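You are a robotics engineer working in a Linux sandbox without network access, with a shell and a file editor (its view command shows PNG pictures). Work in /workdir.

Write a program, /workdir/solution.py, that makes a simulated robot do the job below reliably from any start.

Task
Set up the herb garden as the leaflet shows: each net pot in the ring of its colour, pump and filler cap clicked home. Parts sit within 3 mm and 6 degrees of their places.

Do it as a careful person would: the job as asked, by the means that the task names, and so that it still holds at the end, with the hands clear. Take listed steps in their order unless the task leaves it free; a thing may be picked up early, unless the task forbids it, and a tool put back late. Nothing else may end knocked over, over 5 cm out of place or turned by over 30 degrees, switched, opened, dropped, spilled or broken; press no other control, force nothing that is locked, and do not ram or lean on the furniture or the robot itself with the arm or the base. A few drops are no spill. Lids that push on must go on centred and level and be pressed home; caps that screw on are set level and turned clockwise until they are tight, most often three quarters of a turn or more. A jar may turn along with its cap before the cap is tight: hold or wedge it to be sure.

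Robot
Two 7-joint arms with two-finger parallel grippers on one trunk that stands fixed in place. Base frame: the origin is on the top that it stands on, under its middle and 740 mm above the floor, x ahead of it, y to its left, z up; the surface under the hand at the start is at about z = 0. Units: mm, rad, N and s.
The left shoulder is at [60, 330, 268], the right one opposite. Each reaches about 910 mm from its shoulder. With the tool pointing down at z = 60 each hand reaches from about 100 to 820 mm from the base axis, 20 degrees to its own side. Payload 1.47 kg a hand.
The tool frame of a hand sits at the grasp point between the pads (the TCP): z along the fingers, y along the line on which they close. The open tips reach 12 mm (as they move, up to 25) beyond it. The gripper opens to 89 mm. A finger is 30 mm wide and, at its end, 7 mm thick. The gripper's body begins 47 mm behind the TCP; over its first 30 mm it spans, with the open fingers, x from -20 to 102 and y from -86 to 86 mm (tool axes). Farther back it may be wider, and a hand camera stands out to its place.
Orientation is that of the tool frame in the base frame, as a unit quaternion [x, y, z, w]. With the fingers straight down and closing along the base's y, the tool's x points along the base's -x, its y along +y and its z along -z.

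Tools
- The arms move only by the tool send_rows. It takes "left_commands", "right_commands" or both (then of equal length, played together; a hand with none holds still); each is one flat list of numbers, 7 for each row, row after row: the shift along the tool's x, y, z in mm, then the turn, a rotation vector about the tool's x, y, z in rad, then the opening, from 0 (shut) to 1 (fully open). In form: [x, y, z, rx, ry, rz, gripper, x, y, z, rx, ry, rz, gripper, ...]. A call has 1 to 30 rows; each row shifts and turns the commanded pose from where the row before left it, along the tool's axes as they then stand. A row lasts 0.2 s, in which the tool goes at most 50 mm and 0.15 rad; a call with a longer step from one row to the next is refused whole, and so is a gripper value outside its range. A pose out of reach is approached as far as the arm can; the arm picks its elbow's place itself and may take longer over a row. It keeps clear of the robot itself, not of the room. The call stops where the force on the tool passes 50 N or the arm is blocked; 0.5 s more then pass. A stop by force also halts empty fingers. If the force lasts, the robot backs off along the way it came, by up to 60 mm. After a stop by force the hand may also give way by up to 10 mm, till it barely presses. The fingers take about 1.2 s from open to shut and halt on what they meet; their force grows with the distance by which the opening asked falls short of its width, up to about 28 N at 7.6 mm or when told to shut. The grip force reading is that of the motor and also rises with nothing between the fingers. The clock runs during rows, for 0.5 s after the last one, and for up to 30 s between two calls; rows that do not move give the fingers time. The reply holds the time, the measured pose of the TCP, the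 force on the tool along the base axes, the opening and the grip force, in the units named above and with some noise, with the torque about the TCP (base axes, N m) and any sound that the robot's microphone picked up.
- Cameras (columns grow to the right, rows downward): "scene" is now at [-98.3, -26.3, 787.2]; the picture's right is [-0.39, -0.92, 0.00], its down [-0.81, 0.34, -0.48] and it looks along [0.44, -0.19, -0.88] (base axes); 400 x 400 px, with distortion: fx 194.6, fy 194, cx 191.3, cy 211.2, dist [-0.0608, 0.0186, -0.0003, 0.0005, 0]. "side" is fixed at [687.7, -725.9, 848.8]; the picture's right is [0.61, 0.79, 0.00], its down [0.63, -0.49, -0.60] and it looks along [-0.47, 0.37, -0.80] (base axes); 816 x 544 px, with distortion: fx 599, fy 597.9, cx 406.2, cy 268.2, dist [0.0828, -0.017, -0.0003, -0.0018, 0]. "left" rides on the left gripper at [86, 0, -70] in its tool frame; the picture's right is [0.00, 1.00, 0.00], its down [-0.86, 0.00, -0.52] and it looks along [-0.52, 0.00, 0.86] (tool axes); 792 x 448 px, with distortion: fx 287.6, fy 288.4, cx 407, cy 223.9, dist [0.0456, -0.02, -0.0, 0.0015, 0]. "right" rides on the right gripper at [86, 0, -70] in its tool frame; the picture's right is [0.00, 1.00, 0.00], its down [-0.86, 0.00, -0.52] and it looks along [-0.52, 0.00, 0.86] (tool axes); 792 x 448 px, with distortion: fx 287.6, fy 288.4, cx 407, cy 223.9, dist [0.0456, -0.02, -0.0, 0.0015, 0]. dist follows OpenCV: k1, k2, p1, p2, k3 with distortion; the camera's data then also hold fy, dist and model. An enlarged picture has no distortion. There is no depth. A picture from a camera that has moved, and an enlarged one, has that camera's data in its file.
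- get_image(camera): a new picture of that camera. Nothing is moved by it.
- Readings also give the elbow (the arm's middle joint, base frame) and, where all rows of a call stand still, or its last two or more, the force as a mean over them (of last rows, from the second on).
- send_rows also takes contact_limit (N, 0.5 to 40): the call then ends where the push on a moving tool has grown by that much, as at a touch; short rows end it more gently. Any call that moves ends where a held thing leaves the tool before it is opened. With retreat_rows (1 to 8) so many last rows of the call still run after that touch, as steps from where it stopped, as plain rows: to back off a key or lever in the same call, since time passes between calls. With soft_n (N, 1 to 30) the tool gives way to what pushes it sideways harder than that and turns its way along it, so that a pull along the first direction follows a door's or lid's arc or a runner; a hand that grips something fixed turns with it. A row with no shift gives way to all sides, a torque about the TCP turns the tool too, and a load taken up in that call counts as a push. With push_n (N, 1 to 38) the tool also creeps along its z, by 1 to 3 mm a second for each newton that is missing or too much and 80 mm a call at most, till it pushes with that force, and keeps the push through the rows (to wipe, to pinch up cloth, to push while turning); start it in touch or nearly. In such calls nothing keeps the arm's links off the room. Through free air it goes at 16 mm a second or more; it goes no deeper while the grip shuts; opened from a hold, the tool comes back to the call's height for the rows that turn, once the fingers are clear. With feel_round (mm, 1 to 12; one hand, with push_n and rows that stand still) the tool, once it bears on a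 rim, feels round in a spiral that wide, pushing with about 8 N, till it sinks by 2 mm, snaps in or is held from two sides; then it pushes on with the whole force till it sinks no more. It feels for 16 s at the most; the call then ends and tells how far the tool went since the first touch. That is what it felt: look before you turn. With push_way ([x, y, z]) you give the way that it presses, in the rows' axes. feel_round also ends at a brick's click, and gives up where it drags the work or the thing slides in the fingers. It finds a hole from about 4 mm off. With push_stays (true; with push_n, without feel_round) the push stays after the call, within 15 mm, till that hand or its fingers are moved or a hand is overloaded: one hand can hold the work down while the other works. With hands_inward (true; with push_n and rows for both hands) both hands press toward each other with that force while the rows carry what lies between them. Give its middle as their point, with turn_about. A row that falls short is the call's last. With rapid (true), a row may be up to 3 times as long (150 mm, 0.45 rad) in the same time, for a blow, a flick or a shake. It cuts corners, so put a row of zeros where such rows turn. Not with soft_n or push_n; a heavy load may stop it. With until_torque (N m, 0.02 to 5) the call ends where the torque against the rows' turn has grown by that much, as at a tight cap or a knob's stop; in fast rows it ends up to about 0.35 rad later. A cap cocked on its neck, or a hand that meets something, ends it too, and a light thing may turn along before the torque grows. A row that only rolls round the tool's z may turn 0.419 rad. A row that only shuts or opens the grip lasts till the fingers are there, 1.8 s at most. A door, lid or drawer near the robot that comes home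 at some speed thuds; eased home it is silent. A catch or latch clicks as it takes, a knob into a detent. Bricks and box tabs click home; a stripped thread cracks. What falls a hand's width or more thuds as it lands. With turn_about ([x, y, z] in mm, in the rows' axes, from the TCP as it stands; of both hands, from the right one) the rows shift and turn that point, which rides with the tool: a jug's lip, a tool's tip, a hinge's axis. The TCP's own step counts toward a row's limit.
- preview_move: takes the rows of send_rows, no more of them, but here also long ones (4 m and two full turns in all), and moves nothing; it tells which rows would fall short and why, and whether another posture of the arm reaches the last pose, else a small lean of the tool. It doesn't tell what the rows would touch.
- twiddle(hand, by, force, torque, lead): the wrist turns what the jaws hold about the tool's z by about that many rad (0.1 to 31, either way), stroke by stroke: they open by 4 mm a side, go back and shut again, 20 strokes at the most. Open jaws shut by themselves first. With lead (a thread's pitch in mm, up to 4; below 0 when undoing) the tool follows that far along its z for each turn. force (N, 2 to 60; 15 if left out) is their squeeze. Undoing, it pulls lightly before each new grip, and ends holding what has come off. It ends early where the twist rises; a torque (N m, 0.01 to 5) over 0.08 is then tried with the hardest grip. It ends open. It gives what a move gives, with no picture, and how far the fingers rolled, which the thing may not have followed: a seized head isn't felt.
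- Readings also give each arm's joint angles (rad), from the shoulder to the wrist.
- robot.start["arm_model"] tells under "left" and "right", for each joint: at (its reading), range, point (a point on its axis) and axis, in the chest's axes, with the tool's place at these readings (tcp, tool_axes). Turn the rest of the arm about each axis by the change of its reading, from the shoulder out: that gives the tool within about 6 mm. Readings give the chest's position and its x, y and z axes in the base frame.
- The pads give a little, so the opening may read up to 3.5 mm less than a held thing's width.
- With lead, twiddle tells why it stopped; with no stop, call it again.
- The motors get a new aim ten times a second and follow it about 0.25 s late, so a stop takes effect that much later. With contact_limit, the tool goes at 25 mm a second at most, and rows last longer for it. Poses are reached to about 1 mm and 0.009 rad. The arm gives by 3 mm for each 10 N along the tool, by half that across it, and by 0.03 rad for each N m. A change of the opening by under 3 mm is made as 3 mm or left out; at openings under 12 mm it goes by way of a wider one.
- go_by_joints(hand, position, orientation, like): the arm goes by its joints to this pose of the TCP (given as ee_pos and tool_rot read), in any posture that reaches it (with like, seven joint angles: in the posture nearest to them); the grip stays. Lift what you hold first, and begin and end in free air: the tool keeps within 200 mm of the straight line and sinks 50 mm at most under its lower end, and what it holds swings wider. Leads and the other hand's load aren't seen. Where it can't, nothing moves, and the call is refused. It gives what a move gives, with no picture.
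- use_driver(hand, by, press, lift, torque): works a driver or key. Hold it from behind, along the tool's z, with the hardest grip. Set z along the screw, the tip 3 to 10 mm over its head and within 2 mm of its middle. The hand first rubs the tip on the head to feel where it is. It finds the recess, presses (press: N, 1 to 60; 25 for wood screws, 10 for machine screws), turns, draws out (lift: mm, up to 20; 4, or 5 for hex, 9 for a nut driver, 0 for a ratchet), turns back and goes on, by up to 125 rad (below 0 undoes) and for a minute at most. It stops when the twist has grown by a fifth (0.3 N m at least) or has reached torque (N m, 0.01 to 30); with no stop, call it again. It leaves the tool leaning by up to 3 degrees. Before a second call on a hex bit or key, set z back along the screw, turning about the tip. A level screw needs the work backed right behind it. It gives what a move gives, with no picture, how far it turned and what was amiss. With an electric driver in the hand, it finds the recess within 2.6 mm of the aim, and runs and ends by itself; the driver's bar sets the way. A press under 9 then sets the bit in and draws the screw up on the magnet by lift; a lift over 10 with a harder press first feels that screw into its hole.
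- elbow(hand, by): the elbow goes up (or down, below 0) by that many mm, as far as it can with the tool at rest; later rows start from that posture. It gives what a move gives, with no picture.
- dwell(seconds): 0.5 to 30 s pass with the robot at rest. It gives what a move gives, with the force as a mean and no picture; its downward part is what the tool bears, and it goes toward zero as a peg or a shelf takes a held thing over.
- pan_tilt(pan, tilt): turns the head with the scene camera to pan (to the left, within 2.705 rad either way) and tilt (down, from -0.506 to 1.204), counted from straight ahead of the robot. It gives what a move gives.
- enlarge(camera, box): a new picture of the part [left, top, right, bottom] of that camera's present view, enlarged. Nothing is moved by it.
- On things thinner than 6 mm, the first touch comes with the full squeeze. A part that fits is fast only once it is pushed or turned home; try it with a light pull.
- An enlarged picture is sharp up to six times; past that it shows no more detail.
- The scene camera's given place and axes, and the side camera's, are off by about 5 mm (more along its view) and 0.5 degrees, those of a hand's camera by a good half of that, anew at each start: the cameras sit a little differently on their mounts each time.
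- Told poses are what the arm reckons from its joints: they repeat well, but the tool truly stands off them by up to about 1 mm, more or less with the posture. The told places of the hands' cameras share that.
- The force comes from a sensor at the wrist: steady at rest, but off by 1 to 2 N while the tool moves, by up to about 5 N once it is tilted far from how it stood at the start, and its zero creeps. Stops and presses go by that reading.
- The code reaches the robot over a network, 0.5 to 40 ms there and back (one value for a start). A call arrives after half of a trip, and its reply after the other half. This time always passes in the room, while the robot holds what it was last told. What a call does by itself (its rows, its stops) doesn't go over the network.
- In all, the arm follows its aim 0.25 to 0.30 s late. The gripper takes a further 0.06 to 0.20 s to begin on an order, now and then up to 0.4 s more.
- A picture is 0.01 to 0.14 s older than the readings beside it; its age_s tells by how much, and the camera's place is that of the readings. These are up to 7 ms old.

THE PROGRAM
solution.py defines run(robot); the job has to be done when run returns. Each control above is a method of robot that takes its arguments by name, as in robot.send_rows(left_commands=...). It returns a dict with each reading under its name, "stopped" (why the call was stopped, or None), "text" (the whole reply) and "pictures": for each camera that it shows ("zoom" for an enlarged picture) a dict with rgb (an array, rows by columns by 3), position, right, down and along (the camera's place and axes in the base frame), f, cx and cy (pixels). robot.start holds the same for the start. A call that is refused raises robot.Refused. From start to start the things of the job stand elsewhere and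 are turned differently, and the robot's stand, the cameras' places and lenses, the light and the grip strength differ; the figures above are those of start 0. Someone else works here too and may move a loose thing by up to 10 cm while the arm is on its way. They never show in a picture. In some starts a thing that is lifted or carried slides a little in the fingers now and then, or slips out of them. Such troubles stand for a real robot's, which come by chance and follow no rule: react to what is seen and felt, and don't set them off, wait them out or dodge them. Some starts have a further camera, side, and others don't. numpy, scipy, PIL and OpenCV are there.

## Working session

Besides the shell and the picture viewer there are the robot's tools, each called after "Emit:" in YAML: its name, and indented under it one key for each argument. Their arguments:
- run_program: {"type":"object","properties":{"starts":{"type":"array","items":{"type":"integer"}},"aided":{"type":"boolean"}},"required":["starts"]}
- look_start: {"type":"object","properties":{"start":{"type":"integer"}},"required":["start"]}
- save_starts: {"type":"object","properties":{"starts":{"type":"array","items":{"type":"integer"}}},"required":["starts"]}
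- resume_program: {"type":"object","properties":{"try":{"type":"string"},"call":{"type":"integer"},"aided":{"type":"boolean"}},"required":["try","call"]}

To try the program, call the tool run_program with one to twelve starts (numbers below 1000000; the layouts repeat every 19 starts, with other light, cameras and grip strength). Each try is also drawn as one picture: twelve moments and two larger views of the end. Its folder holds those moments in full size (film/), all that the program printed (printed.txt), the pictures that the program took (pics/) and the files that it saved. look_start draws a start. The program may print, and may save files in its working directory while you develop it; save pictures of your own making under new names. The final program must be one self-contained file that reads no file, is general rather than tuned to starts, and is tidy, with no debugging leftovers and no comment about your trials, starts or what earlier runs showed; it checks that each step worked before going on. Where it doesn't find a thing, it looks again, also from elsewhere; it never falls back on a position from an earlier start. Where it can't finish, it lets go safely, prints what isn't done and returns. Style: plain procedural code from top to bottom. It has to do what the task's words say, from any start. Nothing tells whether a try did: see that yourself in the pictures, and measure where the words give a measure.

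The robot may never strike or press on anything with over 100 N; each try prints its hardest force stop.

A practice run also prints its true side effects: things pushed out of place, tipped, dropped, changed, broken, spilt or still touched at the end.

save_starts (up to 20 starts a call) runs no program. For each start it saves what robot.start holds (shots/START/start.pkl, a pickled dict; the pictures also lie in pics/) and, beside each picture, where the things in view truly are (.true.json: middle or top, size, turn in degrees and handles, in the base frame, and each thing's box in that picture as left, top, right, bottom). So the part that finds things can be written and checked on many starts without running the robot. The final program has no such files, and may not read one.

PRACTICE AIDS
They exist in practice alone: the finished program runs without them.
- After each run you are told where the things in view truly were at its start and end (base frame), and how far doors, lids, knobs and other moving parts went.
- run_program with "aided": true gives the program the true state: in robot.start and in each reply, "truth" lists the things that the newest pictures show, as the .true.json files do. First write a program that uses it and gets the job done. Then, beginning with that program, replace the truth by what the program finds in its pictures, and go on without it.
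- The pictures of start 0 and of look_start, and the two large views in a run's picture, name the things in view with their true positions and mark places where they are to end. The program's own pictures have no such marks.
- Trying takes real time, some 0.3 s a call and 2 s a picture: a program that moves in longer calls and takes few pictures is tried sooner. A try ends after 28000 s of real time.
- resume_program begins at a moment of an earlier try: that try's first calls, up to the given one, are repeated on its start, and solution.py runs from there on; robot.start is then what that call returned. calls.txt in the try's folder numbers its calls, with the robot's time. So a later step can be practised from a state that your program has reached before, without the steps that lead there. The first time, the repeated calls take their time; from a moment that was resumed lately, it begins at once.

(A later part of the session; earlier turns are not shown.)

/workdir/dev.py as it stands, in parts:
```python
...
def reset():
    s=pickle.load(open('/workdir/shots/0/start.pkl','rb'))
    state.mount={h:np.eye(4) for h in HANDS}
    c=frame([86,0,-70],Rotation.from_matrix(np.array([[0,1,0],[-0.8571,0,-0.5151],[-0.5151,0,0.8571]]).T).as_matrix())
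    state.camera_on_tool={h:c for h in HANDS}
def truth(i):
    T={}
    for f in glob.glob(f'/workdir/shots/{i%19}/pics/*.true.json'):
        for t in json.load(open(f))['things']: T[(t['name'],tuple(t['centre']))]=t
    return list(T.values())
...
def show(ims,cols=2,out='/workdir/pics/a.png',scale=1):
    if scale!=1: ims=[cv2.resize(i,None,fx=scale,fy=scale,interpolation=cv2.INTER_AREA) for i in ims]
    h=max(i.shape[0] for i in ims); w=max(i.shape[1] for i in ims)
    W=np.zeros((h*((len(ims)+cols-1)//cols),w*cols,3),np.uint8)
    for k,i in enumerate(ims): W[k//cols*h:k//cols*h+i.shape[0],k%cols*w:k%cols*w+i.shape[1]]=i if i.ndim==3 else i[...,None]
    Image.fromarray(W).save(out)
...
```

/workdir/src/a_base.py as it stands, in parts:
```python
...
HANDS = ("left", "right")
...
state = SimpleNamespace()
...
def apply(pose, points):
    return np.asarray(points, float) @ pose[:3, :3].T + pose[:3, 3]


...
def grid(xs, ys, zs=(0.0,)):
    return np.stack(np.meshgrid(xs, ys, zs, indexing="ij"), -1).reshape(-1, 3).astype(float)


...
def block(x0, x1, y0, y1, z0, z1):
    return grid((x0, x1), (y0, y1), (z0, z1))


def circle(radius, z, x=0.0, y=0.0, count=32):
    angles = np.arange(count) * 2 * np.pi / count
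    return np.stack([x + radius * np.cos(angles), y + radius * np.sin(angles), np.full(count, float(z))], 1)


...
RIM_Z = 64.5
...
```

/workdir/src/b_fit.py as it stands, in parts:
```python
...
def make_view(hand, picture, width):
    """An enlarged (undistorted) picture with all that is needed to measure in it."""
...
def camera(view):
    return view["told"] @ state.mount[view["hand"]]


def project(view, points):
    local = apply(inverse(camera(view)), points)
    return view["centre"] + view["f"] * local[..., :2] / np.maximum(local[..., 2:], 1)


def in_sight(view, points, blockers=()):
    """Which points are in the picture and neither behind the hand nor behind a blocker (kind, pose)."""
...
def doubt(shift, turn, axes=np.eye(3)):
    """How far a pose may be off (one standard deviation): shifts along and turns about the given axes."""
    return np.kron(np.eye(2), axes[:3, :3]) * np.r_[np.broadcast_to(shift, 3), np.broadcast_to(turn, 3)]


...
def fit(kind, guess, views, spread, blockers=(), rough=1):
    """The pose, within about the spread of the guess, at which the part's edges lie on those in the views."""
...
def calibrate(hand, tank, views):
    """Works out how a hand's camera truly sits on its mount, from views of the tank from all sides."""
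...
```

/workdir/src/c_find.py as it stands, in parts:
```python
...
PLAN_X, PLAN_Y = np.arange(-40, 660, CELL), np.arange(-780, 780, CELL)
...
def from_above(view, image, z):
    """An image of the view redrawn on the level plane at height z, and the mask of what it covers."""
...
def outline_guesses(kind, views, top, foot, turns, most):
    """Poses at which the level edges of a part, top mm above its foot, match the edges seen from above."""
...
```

View /workdir/pics/a.png

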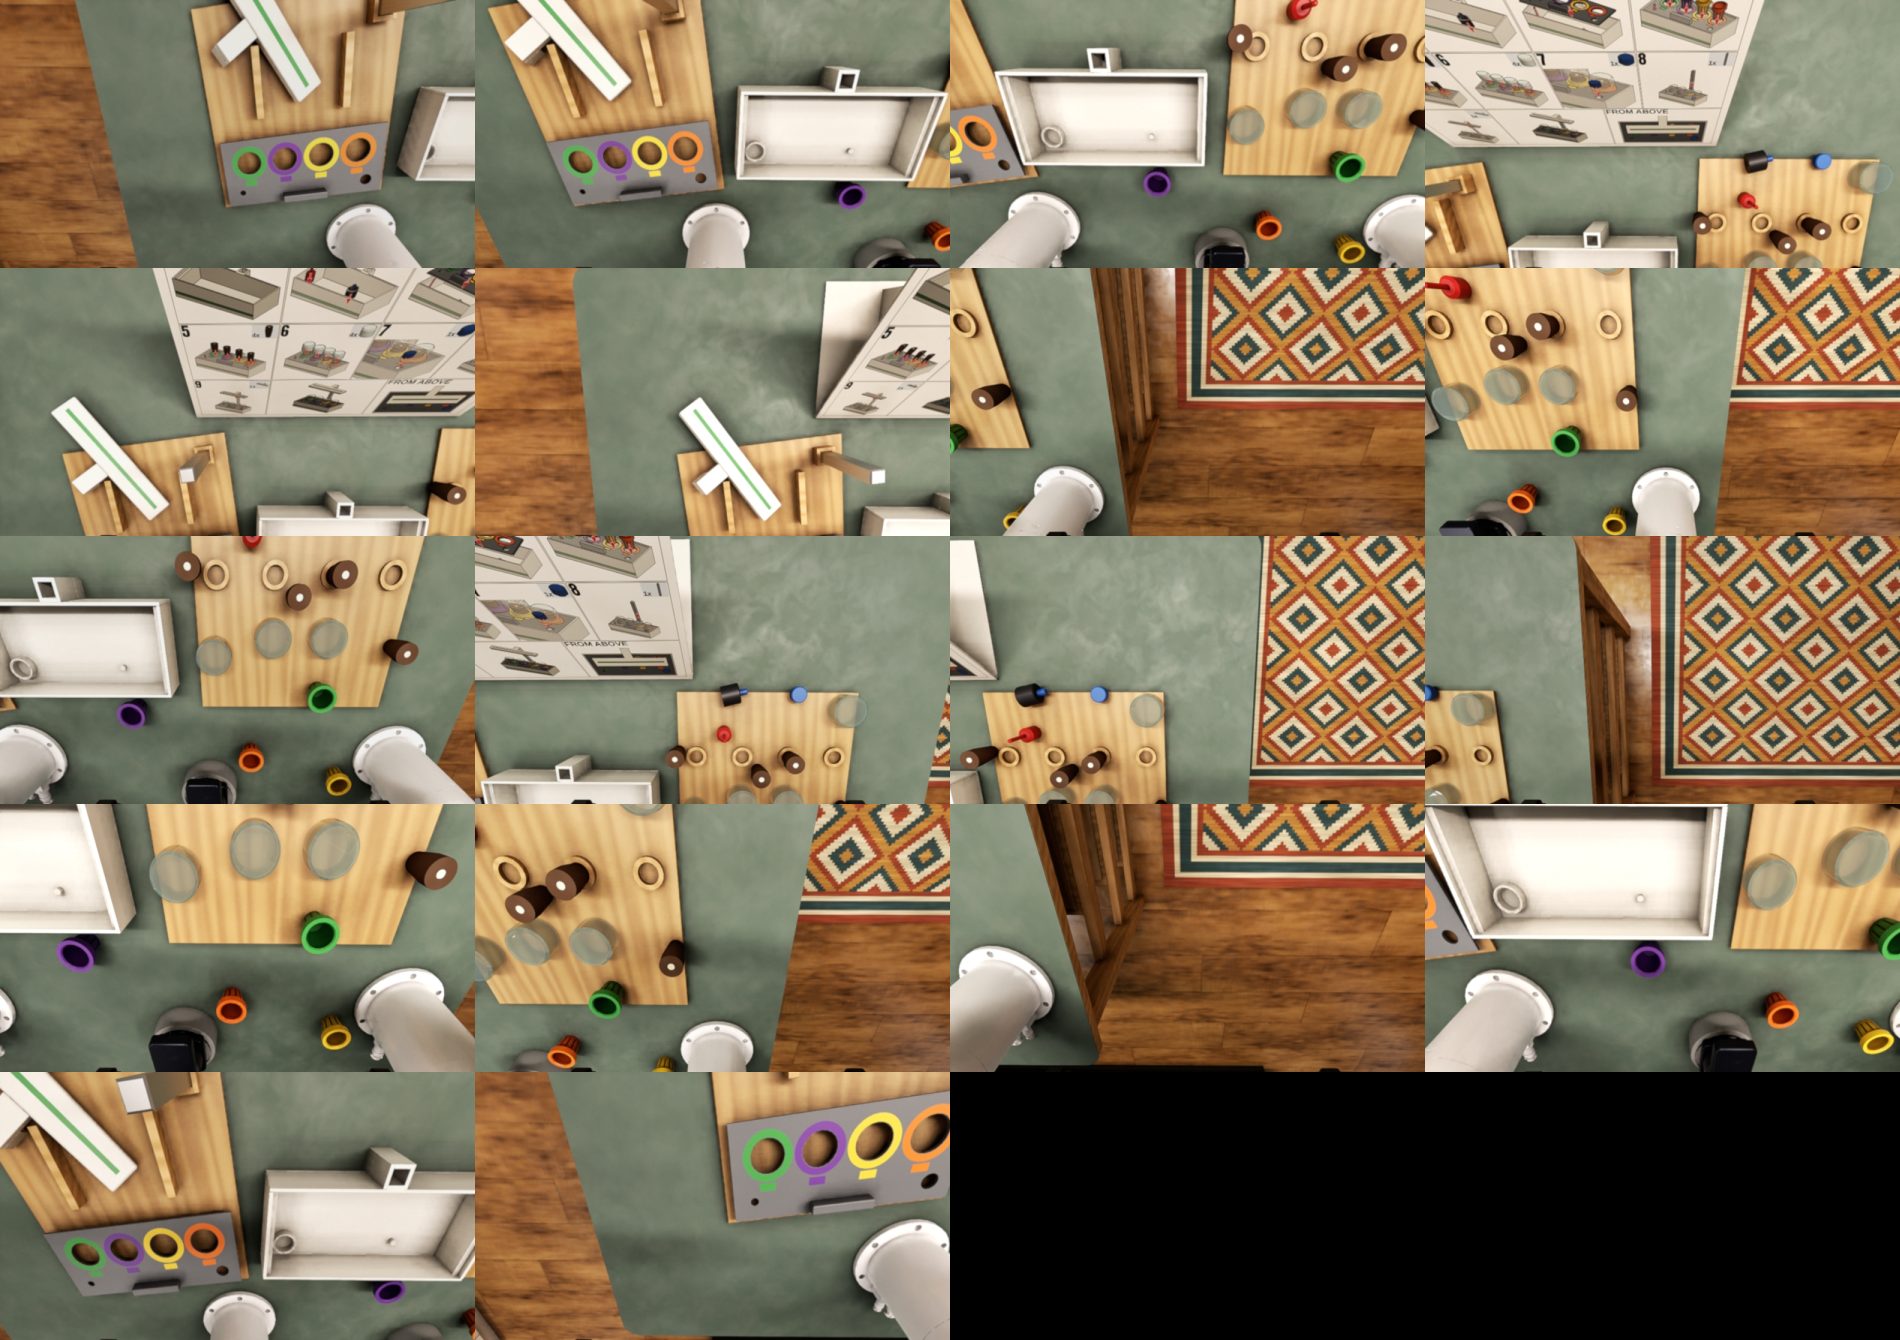

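Emit:
run_program:
  starts: [24,26,27,30,31,33,35]

```text
start 24: the program ran to its end; ended at 96 s after 59 calls; force stops 0; side effects: none; picture: runs/008_start24/film.png
truly, at the start (base frame, mm): red level float middle [400.0, -115.0, 43.0], turned 58.0 degrees; planting deck middle [217.0, 454.0, 32.0], turned -88.0 degrees; green net pot middle [190.0, -178.0, 30.0], turned -90.0 degrees; seed plug middle [345.0, -26.0, 35.0], turned -90.0 degrees; clear dome middle [270.0, -26.0, 26.0], turned -90.0 degrees; purple net pot middle [155.0, 61.0, 17.0], turned 29.0 degrees; seed plug middle [357.0, -77.0, 35.0], turned 93.0 degrees; clear dome middle [270.0, -102.0, 26.0], turned -90.0 degrees; yellow net pot middle [70.0, -216.0, 22.0], turned 134.0 degrees; seed plug middle [330.0, -156.0, 35.0], turned -143.0 degrees; clear dome middle [270.0, -178.0, 26.0], turned -90.0 degrees; orange net pot middle [174.0, -56.0, 30.0], turned 48.0 degrees; seed plug middle [415.0, -240.0, 35.0], turned 65.0 degrees; clear dome middle [218.0, -263.0, 26.0], turned -64.0 degrees; lamp post middle [415.0, 361.0, 93.0], turned -88.0 degrees; grow lamp middle [355.0, 459.0, 28.0], turned -88.0 degrees
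truly, at the end (base frame, mm): red level float middle [400.0, -115.0, 43.0], turned 58.0 degrees; planting deck middle [217.0, 454.0, 32.0], turned -88.0 degrees; green net pot middle [190.0, -178.0, 30.0], turned -90.0 degrees; seed plug middle [345.0, -26.0, 35.0], turned -90.0 degrees; clear dome middle [270.0, -26.0, 26.0], turned -90.0 degrees; purple net pot middle [155.0, 61.0, 17.0], turned 29.0 degrees; seed plug middle [357.0, -77.0, 35.0], turned 93.0 degrees; clear dome middle [270.0, -102.0, 26.0], turned -90.0 degrees; yellow net pot middle [70.0, -216.0, 22.0], turned 134.0 degrees; seed plug middle [330.0, -156.0, 35.0], turned -143.0 degrees; clear dome middle [270.0, -178.0, 26.0], turned -90.0 degrees; orange net pot middle [174.0, -56.0, 30.0], turned 48.0 degrees; seed plug middle [415.0, -240.0, 35.0], turned 65.0 degrees; clear dome middle [218.0, -263.0, 26.0], turned -64.0 degrees; lamp post middle [415.0, 361.0, 93.0], turned -88.0 degrees; grow lamp middle [355.0, 459.0, 28.0], turned -88.0 degrees
tank [256.5 172.   -0. ] 0.4 1.9497413099999998
right [-0.4 -0.1  0.6] [-2.7  3.9 -7.1] [255.9 171.1  -0. ] 0.56 0.4
left [ 4.   3.1 -4.4] [  6.6 -10.7   0. ] [255.9 173.   -0. ] -0.32 0.4

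start 26: the program ran to its end; ended at 94 s after 60 calls; force stops 0; side effects: none; picture: runs/008_start26/film.png
truly, at the start (base frame, mm): red level float middle [465.0, -452.0, 43.0], turned -90.0 degrees; planting deck middle [275.0, 125.0, 32.0], turned -90.0 degrees; green net pot middle [240.0, -528.0, 30.0], turned -90.0 degrees; seed plug middle [395.0, -376.0, 35.0], turned -90.0 degrees; clear dome middle [311.0, -357.0, 26.0], turned 134.0 degrees; purple net pot middle [167.0, -367.0, 17.0], turned -105.0 degrees; seed plug middle [382.0, -423.0, 35.0], turned -66.0 degrees; clear dome middle [320.0, -452.0, 26.0], turned -90.0 degrees; yellow net pot middle [79.0, -572.0, 22.0], turned -164.0 degrees; seed plug middle [426.0, -511.0, 35.0], turned -115.0 degrees; clear dome middle [320.0, -528.0, 26.0], turned -90.0 degrees; orange net pot middle [45.0, -434.0, 22.0], turned -30.0 degrees; seed plug middle [432.0, -587.0, 35.0], turned -70.0 degrees; clear dome middle [320.0, -604.0, 26.0], turned -90.0 degrees; lamp post middle [470.0, 25.0, 93.0], turned -90.0 degrees; grow lamp middle [413.0, 125.0, 28.0], turned -90.0 degrees
truly, at the end (base frame, mm): red level float middle [465.0, -452.0, 43.0], turned -90.0 degrees; planting deck middle [275.0, 125.0, 32.0], turned -90.0 degrees; green net pot middle [240.0, -528.0, 30.0], turned -90.0 degrees; seed plug middle [395.0, -376.0, 35.0], turned -90.0 degrees; clear dome middle [311.0, -357.0, 26.0], turned 134.0 degrees; purple net pot middle [167.0, -367.0, 17.0], turned -105.0 degrees; seed plug middle [382.0, -423.0, 35.0], turned -66.0 degrees; clear dome middle [320.0, -452.0, 26.0], turned -90.0 degrees; yellow net pot middle [79.0, -572.0, 22.0], turned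 -164.0 degrees; seed plug middle [426.0, -511.0, 35.0], turned -115.0 degrees; clear dome middle [320.0, -528.0, 26.0], turned -90.0 degrees; orange net pot middle [45.0, -434.0, 22.0], turned -30.0 degrees; seed plug middle [432.0, -587.0, 35.0], turned -70.0 degrees; clear dome middle [320.0, -604.0, 26.0], turned -90.0 degrees; lamp post middle [470.0, 25.0, 93.0], turned -90.0 degrees; grow lamp middle [413.0, 125.0, 28.0], turned -90.0 degrees
tank [ 307.1 -177.2   -0. ] -0.0 2.017809299
right [ 2.4  2.3 -1.9] [ 5.4  2.3 -0.3] [ 307.9 -179.5   -0. ] 0.15 0.5
left [-2.8 -3.2 -4.4] [-5.   5.9 -1.4] [ 308.2 -180.5   -0. ] 0.0 0.4

start 27: the program ran to its end; ended at 93 s after 60 calls; force stops 0; side effects: none; picture: runs/008_start27/film.png
truly, at the start (base frame, mm): red level float middle [494.0, -480.0, 43.0], turned -74.0 degrees; planting deck middle [240.0, 155.0, 32.0], turned -99.0 degrees; green net pot middle [240.0, -546.0, 30.0], turned -21.0 degrees; seed plug middle [404.0, -409.0, 35.0], turned -176.0 degrees; clear dome middle [320.0, -376.0, 26.0], turned -90.0 degrees; purple net pot middle [240.0, -376.0, 30.0], turned -90.0 degrees; seed plug middle [395.0, -452.0, 35.0], turned -90.0 degrees; clear dome middle [320.0, -452.0, 26.0], turned -90.0 degrees; yellow net pot middle [81.0, -601.0, 22.0], turned -151.0 degrees; seed plug middle [395.0, -528.0, 35.0], turned -90.0 degrees; clear dome middle [320.0, -528.0, 26.0], turned -90.0 degrees; orange net pot middle [152.0, -458.0, 22.0], turned 63.0 degrees; seed plug middle [496.0, -613.0, 35.0], turned 166.0 degrees; clear dome middle [322.0, -614.0, 26.0], turned 96.0 degrees; lamp post middle [417.0, 26.0, 93.0], turned -99.0 degrees; grow lamp middle [502.0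, 200.0, 14.0], turned -125.0 degrees
truly, at the end (base frame, mm): red level float middle [494.0, -480.0, 43.0], turned -74.0 degrees; planting deck middle [240.0, 155.0, 32.0], turned -99.0 degrees; green net pot middle [240.0, -546.0, 30.0], turned -21.0 degrees; seed plug middle [404.0, -409.0, 35.0], turned -176.0 degrees; clear dome middle [320.0, -376.0, 26.0], turned -90.0 degrees; purple net pot middle [240.0, -376.0, 30.0], turned -90.0 degrees; seed plug middle [395.0, -452.0, 35.0], turned -90.0 degrees; clear dome middle [320.0, -452.0, 26.0], turned -90.0 degrees; yellow net pot middle [81.0, -601.0, 22.0], turned -151.0 degrees; seed plug middle [395.0, -528.0, 35.0], turned -90.0 degrees; clear dome middle [320.0, -528.0, 26.0], turned -90.0 degrees; orange net pot middle [152.0, -458.0, 22.0], turned 63.0 degrees; seed plug middle [496.0, -613.0, 35.0], turned 166.0 degrees; clear dome middle [322.0, -614.0, 26.0], turned 96.0 degrees; lamp post middle [417.0, 26.0, 93.0], turned -99.0 degrees; grow lamp middle [502.0, 200.0, 14.0], turned -125.0 degrees
tank [ 305.7 -180.7   -0. ] -0.1 2.1157445200000002
right [-1.5 -0.7 -4.4] [0.6 0.9 0.9] [ 307.9 -179.3   -0. ] -0.03 0.4
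left [ 0.6  3.1 -2.3] [-0.7  6.2 -1.3] [ 307.9 -178.8   -0. ] 0.2 0.4

start 30: the program ran to its end; ended at 95 s after 59 calls; force stops 0; side effects: none; picture: runs/008_start30/film.png
truly, at the start (base frame, mm): red level float middle [465.0, -152.0, 43.0], turned -90.0 degrees; planting deck middle [240.0, 454.0, 32.0], turned -100.0 degrees; green net pot middle [148.0, -228.0, 22.0], turned -76.0 degrees; seed plug middle [395.0, -76.0, 35.0], turned -90.0 degrees; clear dome middle [320.0, -76.0, 26.0], turned -90.0 degrees; purple net pot middle [169.0, -89.0, 17.0], turned 61.0 degrees; seed plug middle [395.0, -152.0, 35.0], turned -90.0 degrees; clear dome middle [320.0, -152.0, 26.0], turned -90.0 degrees; yellow net pot middle [240.0, -304.0, 30.0], turned -90.0 degrees; seed plug middle [395.0, -228.0, 35.0], turned -90.0 degrees; clear dome middle [320.0, -228.0, 26.0], turned -90.0 degrees; orange net pot middle [168.0, -1.0, 22.0], turned -6.0 degrees; seed plug middle [464.0, -285.0, 35.0], turned -67.0 degrees; clear dome middle [324.0, -327.0, 26.0], turned 166.0 degrees; lamp post middle [415.0, 322.0, 93.0], turned -100.0 degrees; grow lamp middle [415.0, 486.0, 29.0], turned -67.0 degrees
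truly, at the end (base frame, mm): red level float middle [465.0, -152.0, 43.0], turned -90.0 degrees; planting deck middle [240.0, 454.0, 32.0], turned -100.0 degrees; green net pot middle [148.0, -228.0, 22.0], turned -76.0 degrees; seed plug middle [395.0, -76.0, 35.0], turned -90.0 degrees; clear dome middle [320.0, -76.0, 26.0], turned -90.0 degrees; purple net pot middle [169.0, -89.0, 17.0], turned 61.0 degrees; seed plug middle [395.0, -152.0, 35.0], turned -90.0 degrees; clear dome middle [320.0, -152.0, 26.0], turned -90.0 degrees; yellow net pot middle [240.0, -304.0, 30.0], turned -90.0 degrees; seed plug middle [395.0, -228.0, 35.0], turned -90.0 degrees; clear dome middle [320.0, -228.0, 26.0], turned -90.0 degrees; orange net pot middle [168.0, -1.0, 22.0], turned -6.0 degrees; seed plug middle [464.0, -285.0, 35.0], turned -67.0 degrees; clear dome middle [324.0, -327.0, 26.0], turned 166.0 degrees; lamp post middle [415.0, 322.0, 93.0], turned -100.0 degrees; grow lamp middle [415.0, 486.0, 29.0], turned -67.0 degrees
tank [308.6 121.7  -0. ] -0.1 2.07970641
right [-0.8  2.2 -1.5] [ 2.1  2.9 -3. ] [307.5 119.2  -0. ] 0.29 0.4
left [ 2.1  2.7 -2.5] [0.2 0.5 2.8] [307.2 119.4  -0. ] -0.06 0.4

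start 31: the program ran to its end; ended at 93 s after 60 calls; force stops 0; side effects: none; picture: runs/008_start31/film.png
truly, at the start (base frame, mm): red level float middle [481.0, -464.0, 43.0], turned 44.0 degrees; planting deck middle [262.0, 143.0, 32.0], turned -95.0 degrees; green net pot middle [240.0, -528.0, 30.0], turned -90.0 degrees; seed plug middle [425.0, -438.0, 35.0], turned 84.0 degrees; clear dome middle [310.0, -361.0, 26.0], turned 29.0 degrees; purple net pot middle [205.0, -299.0, 22.0], turned 173.0 degrees; seed plug middle [471.0, -568.0, 35.0], turned 94.0 degrees; clear dome middle [320.0, -452.0, 26.0], turned -90.0 degrees; yellow net pot middle [103.0, -597.0, 22.0], turned -146.0 degrees; seed plug middle [393.0, -563.0, 35.0], turned -105.0 degrees; clear dome middle [320.0, -528.0, 26.0], turned -90.0 degrees; orange net pot middle [123.0, -404.0, 22.0], turned -29.0 degrees; seed plug middle [465.0, -673.0, 13.0], turned 12.0 degrees; clear dome middle [320.0, -604.0, 26.0], turned -90.0 degrees; lamp post middle [447.0, 25.0, 93.0], turned -95.0 degrees; grow lamp middle [447.0, 220.0, 27.0], turned -80.0 degrees
truly, at the end (base frame, mm): red level float middle [481.0, -464.0, 43.0], turned 44.0 degrees; planting deck middle [262.0, 143.0, 32.0], turned -95.0 degrees; green net pot middle [240.0, -528.0, 30.0], turned -90.0 degrees; seed plug middle [425.0, -438.0, 35.0], turned 84.0 degrees; clear dome middle [310.0, -361.0, 26.0], turned 29.0 degrees; purple net pot middle [205.0, -299.0, 22.0], turned 173.0 degrees; seed plug middle [471.0, -568.0, 35.0], turned 94.0 degrees; clear dome middle [320.0, -452.0, 26.0], turned -90.0 degrees; yellow net pot middle [103.0, -597.0, 22.0], turned -146.0 degrees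; seed plug middle [393.0, -563.0, 35.0], turned -105.0 degrees; clear dome middle [320.0, -528.0, 26.0], turned -90.0 degrees; orange net pot middle [123.0, -404.0, 22.0], turned -29.0 degrees; seed plug middle [465.0, -673.0, 13.0], turned 12.0 degrees; clear dome middle [320.0, -604.0, 26.0], turned -90.0 degrees; lamp post middle [447.0, 25.0, 93.0], turned -95.0 degrees; grow lamp middle [447.0, 220.0, 27.0], turned -80.0 degrees
tank [ 305.  -179.7   -0. ] -0.1 1.927210449
right [ 2.7  0.4 -1.4] [ 0.3 -4.3  4.3] [ 305.1 -180.8   -0. ] -0.4 0.4
left [-2.6 -0.3 -0.2] [-1.4 -2.5 -0.6] [ 306.  -180.2   -0. ] 0.09 0.4

start 33: the program ran to its end; ended at 95 s after 59 calls; force stops 0; side effects: none; picture: runs/008_start33/film.png
truly, at the start (base frame, mm): red level float middle [467.0, -67.0, 43.0], turned -92.0 degrees; planting deck middle [241.0, 438.0, 32.0], turned -99.0 degrees; green net pot middle [240.0, -228.0, 30.0], turned -90.0 degrees; seed plug middle [395.0, -76.0, 35.0], turned -90.0 degrees; clear dome middle [320.0, -76.0, 26.0], turned -90.0 degrees; purple net pot middle [240.0, -76.0, 30.0], turned -90.0 degrees; seed plug middle [395.0, -152.0, 35.0], turned -90.0 degrees; clear dome middle [320.0, -152.0, 26.0], turned -90.0 degrees; yellow net pot middle [168.0, -254.0, 17.0], turned 93.0 degrees; seed plug middle [395.0, -228.0, 35.0], turned -90.0 degrees; clear dome middle [320.0, -228.0, 26.0], turned -90.0 degrees; orange net pot middle [180.0, -125.0, 22.0], turned 7.0 degrees; seed plug middle [491.0, -331.0, 35.0], turned 72.0 degrees; clear dome middle [336.0, -332.0, 26.0], turned -133.0 degrees; lamp post middle [418.0, 309.0, 93.0], turned -99.0 degrees; grow lamp middle [377.0, 416.0, 28.0], turned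 -99.0 degrees
truly, at the end (base frame, mm): red level float middle [467.0, -67.0, 43.0], turned -92.0 degrees; planting deck middle [241.0, 438.0, 32.0], turned -99.0 degrees; green net pot middle [240.0, -228.0, 30.0], turned -90.0 degrees; seed plug middle [395.0, -76.0, 35.0], turned -90.0 degrees; clear dome middle [320.0, -76.0, 26.0], turned -90.0 degrees; purple net pot middle [240.0, -76.0, 30.0], turned -90.0 degrees; seed plug middle [395.0, -152.0, 35.0], turned -90.0 degrees; clear dome middle [320.0, -152.0, 26.0], turned -90.0 degrees; yellow net pot middle [168.0, -254.0, 17.0], turned 93.0 degrees; seed plug middle [395.0, -228.0, 35.0], turned -90.0 degrees; clear dome middle [320.0, -228.0, 26.0], turned -90.0 degrees; orange net pot middle [180.0, -125.0, 22.0], turned 7.0 degrees; seed plug middle [491.0, -331.0, 35.0], turned 72.0 degrees; clear dome middle [336.0, -332.0, 26.0], turned -133.0 degrees; lamp post middle [418.0, 309.0, 93.0], turned -99.0 degrees; grow lamp middle [377.0, 416.0, 28.0], turned -99.0 degrees
tank [303.7 116.9   0. ] -0.6 2.0407900089999997
right [-0.9  2.9 -6.2] [ 5.1  5.5 -1.2] [306.2 119.6   0. ] 0.16 0.4
left [-2.8 -0.7 -1. ] [ 1.7 -0.2  0.9] [306.1 118.9   0. ] -0.56 0.4

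start 35: the program ran to its end; ended at 95 s after 59 calls; force stops 0; side effects: none; picture: runs/008_start35/film.png
truly, at the start (base frame, mm): red level float middle [438.0, -130.0, 43.0], turned 16.0 degrees; planting deck middle [212.0, 426.0, 32.0], turned -86.0 degrees; green net pot middle [69.0, -225.0, 22.0], turned 61.0 degrees; seed plug middle [335.0, -100.0, 35.0], turned 174.0 degrees; clear dome middle [270.0, -76.0, 26.0], turned -90.0 degrees; purple net pot middle [116.0, -53.0, 17.0], turned 95.0 degrees; seed plug middle [345.0, -152.0, 35.0], turned -90.0 degrees; clear dome middle [270.0, -152.0, 26.0], turned -90.0 degrees; yellow net pot middle [190.0, -304.0, 30.0], turned -90.0 degrees; seed plug middle [405.0, -273.0, 35.0], turned -105.0 degrees; clear dome middle [270.0, -228.0, 26.0], turned -90.0 degrees; orange net pot middle [206.0, -188.0, 30.0], turned 157.0 degrees; seed plug middle [345.0, -304.0, 35.0], turned -90.0 degrees; clear dome middle [276.0, -334.0, 26.0], turned -98.0 degrees; lamp post middle [414.0, 340.0, 93.0], turned -86.0 degrees; grow lamp middle [350.0, 435.0, 28.0], turned -86.0 degrees
truly, at the end (base frame, mm): red level float middle [438.0, -130.0, 43.0], turned 16.0 degrees; planting deck middle [212.0, 426.0, 32.0], turned -86.0 degrees; green net pot middle [69.0, -225.0, 22.0], turned 61.0 degrees; seed plug middle [335.0, -100.0, 35.0], turned 174.0 degrees; clear dome middle [270.0, -76.0, 26.0], turned -90.0 degrees; purple net pot middle [116.0, -53.0, 17.0], turned 95.0 degrees; seed plug middle [345.0, -152.0, 35.0], turned -90.0 degrees; clear dome middle [270.0, -152.0, 26.0], turned -90.0 degrees; yellow net pot middle [190.0, -304.0, 30.0], turned -90.0 degrees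; seed plug middle [405.0, -273.0, 35.0], turned -105.0 degrees; clear dome middle [270.0, -228.0, 26.0], turned -90.0 degrees; orange net pot middle [206.0, -188.0, 30.0], turned 157.0 degrees; seed plug middle [345.0, -304.0, 35.0], turned -90.0 degrees; clear dome middle [276.0, -334.0, 26.0], turned -98.0 degrees; lamp post middle [414.0, 340.0, 93.0], turned -86.0 degrees; grow lamp middle [350.0, 435.0, 28.0], turned -86.0 degrees
tank [260.9 119.9  -0. ] -0.0 2.17217234
right [-1.6  2.  -2.5] [-1.  -0.1 -6. ] [257.8 120.2  -0. ] 0.29 0.5
left [1.2 1.5 1.3] [-2.3 -2.1 -0.3] [258.1 120.   -0. ] 0.05 0.4
```

```bash
cd /workdir; cat >> dev.py <<'E'
RUNS=sorted(glob.glob('/workdir/runs/00[78]_start*'),key=lambda r:int(r.split('start')[1]))
def load(run):
    reset()
    D=pickle.load(open(run+'/data.pkl','rb'))
    V=[dict(make_view(p['hand'],p,89),tag=p['tag']) for p in D]
    S=[v for v in V if v['tag']=='survey']
    import os
    if os.path.exists(run+'/cal.pkl'): state.mount,tank=pickle.load(open(run+'/cal.pkl','rb'))
    else:
        tank=outline_guesses("tank",S,RIM_Z,0,np.radians(np.arange(-30,30,3)),1)[0]
        tank=fit("tank",tank,S,doubt((3,3,0.01),(0.0001,0.0001,0.03)))
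        for h in HANDS: t=calibrate(h,tank,[v for v in V if v['tag']=='tank' and v['hand']==h])
        tank=t; pickle.dump((state.mount,tank),open(run+'/cal.pkl','wb'))
    return V,tank,truth(int(run.split('start')[1]))
E
cat > t9.py <<'E'
from dev import *
rows=[]
for run in RUNS:
    V,tank,T=load(run)
    row=[]
    pick={}
    for t in T: pick.setdefault(t['name'],t)
    for n in ('green net pot','purple net pot','yellow net pot','orange net pot','seed plug','red level float','clear dome','grow lamp'):
        c=np.array(pick[n]['centre'])
        good=[v for v in V if v['tag']=='survey' and in_sight(v,c+block(-30,30,-30,30,0,1)).all()]
        good.sort(key=lambda v:-np.linalg.norm(camera(v)[:3,3]-c))
        for v in (good[:1]+good[-1:] if good else [V[0]]*2):
            u=project(v,c); row.append(cv2.getRectSubPix(v['rgb'],(90,90),tuple(map(float,u))))
    rows+=row
    w=[]
    for v in V:
        p=apply(tank,grid(np.arange(-20,30,8),np.arange(-30,60,8),[4])); ok=in_sight(v,p,[('tank',tank)])
        if ok.sum()>20:
            u=project(v,p[ok]).astype(int); w.append((v['hand'][0],*np.median(v['rgb'][u[:,1],u[:,0]],0).astype(int).tolist()))
    print(run[-2:],w[:7])
show(rows,16,scale=1.3)
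E
python t9.py
```

```text
19 [('l', 216, 217, 202), ('l', 228, 228, 212), ('r', 255, 255, 244), ('r', 255, 252, 235), ('r', 255, 249, 232), ('r', 250, 237, 218), ('r', 248, 241, 224)]
20 [('l', 251, 244, 230), ('l', 236, 228, 214), ('l', 233, 224, 208), ('l', 243, 235, 220), ('r', 255, 255, 243), ('r', 254, 249, 225), ('r', 254, 251, 229)]
22 [('l', 231, 226, 217), ('l', 249, 240, 229), ('l', 255, 248, 237), ('l', 238, 227, 214), ('l', 241, 232, 221), ('l', 255, 251, 240), ('r', 239, 233, 224)]
24 [('l', 246, 239, 227), ('l', 238, 229, 218), ('l', 242, 233, 220), ('l', 213, 203, 187), ('l', 217, 209, 196), ('l', 240, 230, 218), ('r', 255, 239, 221)]
26 [('l', 255, 255, 234), ('l', 255, 237, 216), ('r', 231, 223, 210), ('r', 245, 237, 223), ('r', 240, 229, 211), ('r', 235, 224, 210), ('r', 233, 224, 211)]
27 [('l', 233, 228, 222), ('l', 239, 235, 228), ('r', 253, 251, 243), ('r', 245, 245, 237), ('r', 250, 246, 237), ('r', 254, 252, 242), ('r', 246, 245, 236)]
30 [('l', 255, 255, 253), ('l', 255, 255, 255), ('l', 245, 236, 225), ('l', 254, 245, 235), ('l', 255, 254, 246), ('r', 255, 255, 254), ('r', 247, 239, 227)]
31 [('l', 255, 255, 255), ('l', 255, 255, 249), ('r', 255, 251, 228), ('r', 255, 255, 253), ('r', 247, 236, 212), ('r', 255, 252, 228), ('r', 255, 255, 232)]
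33 [('l', 219, 189, 162), ('l', 254, 221, 190), ('l', 222, 191, 162), ('l', 238, 206, 177), ('l', 248, 214, 184), ('r', 243, 223, 200), ('r', 219, 201, 177)]
35 [('l', 233, 218, 209), ('l', 242, 226, 216), ('l', 217, 200, 185), ('l', 224, 208, 199), ('r', 255, 255, 235), ('r', 230, 222, 201), ('r', 230, 224, 206)]
```

View /workdir/pics/a.png

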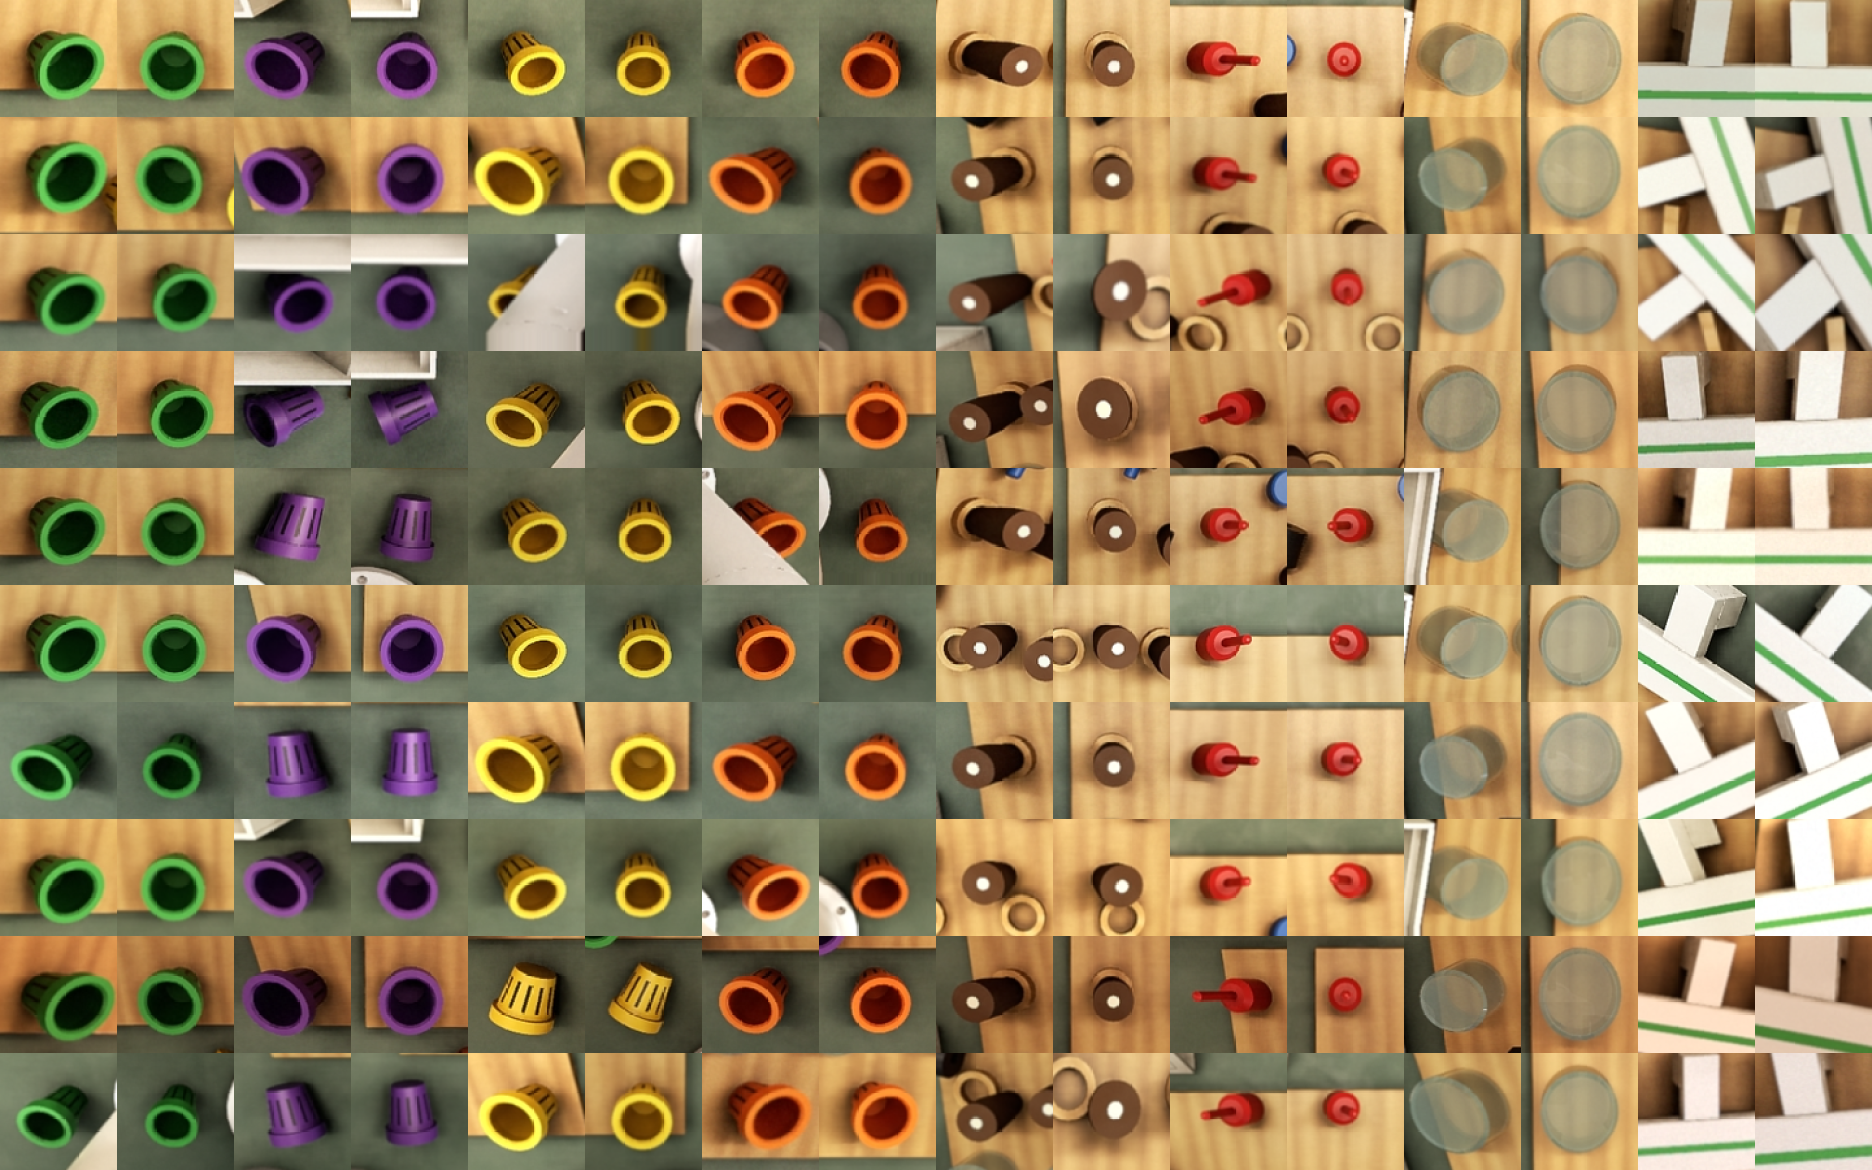

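```bash
cd /workdir; cat > t10.py <<'E'
from dev import *
import matplotlib
E
python t10.py 2>&1 | tail -1; cat > t10.py <<'E'
from dev import *
ims=[]
for run in RUNS:
    V,tank,T=load(run)
    S=[v for v in V if v['tag']=='survey']
    best=np.zeros((len(PLAN_X),len(PLAN_Y),3),np.float32); bd=np.full(best.shape[:2],1e9)
    for v in S:
        d,c=from_above(v,v['smooth'],0); e=camera(v)[:3,3]
        dist=np.hypot(PLAN_X[:,None]-e[0],PLAN_Y[None]-e[1])+1e9*~c
        best[dist<bd]=d[dist<bd]; bd=np.minimum(bd,dist)
    im=best.astype(np.uint8).copy()
    for p in apply(tank,[(200,-220,0),(200,220,0),(200,0,0)]): cv2.circle(im,(int((p[1]-PLAN_Y[0])/2),int((p[0]-PLAN_X[0])/2)),3,(255,0,255),-1)
    ims.append(im[::-1,::-1])
show(ims,2,scale=1)
E
python t10.py
```

```text
ModuleNotFoundError: No module named 'matplotlib'
```

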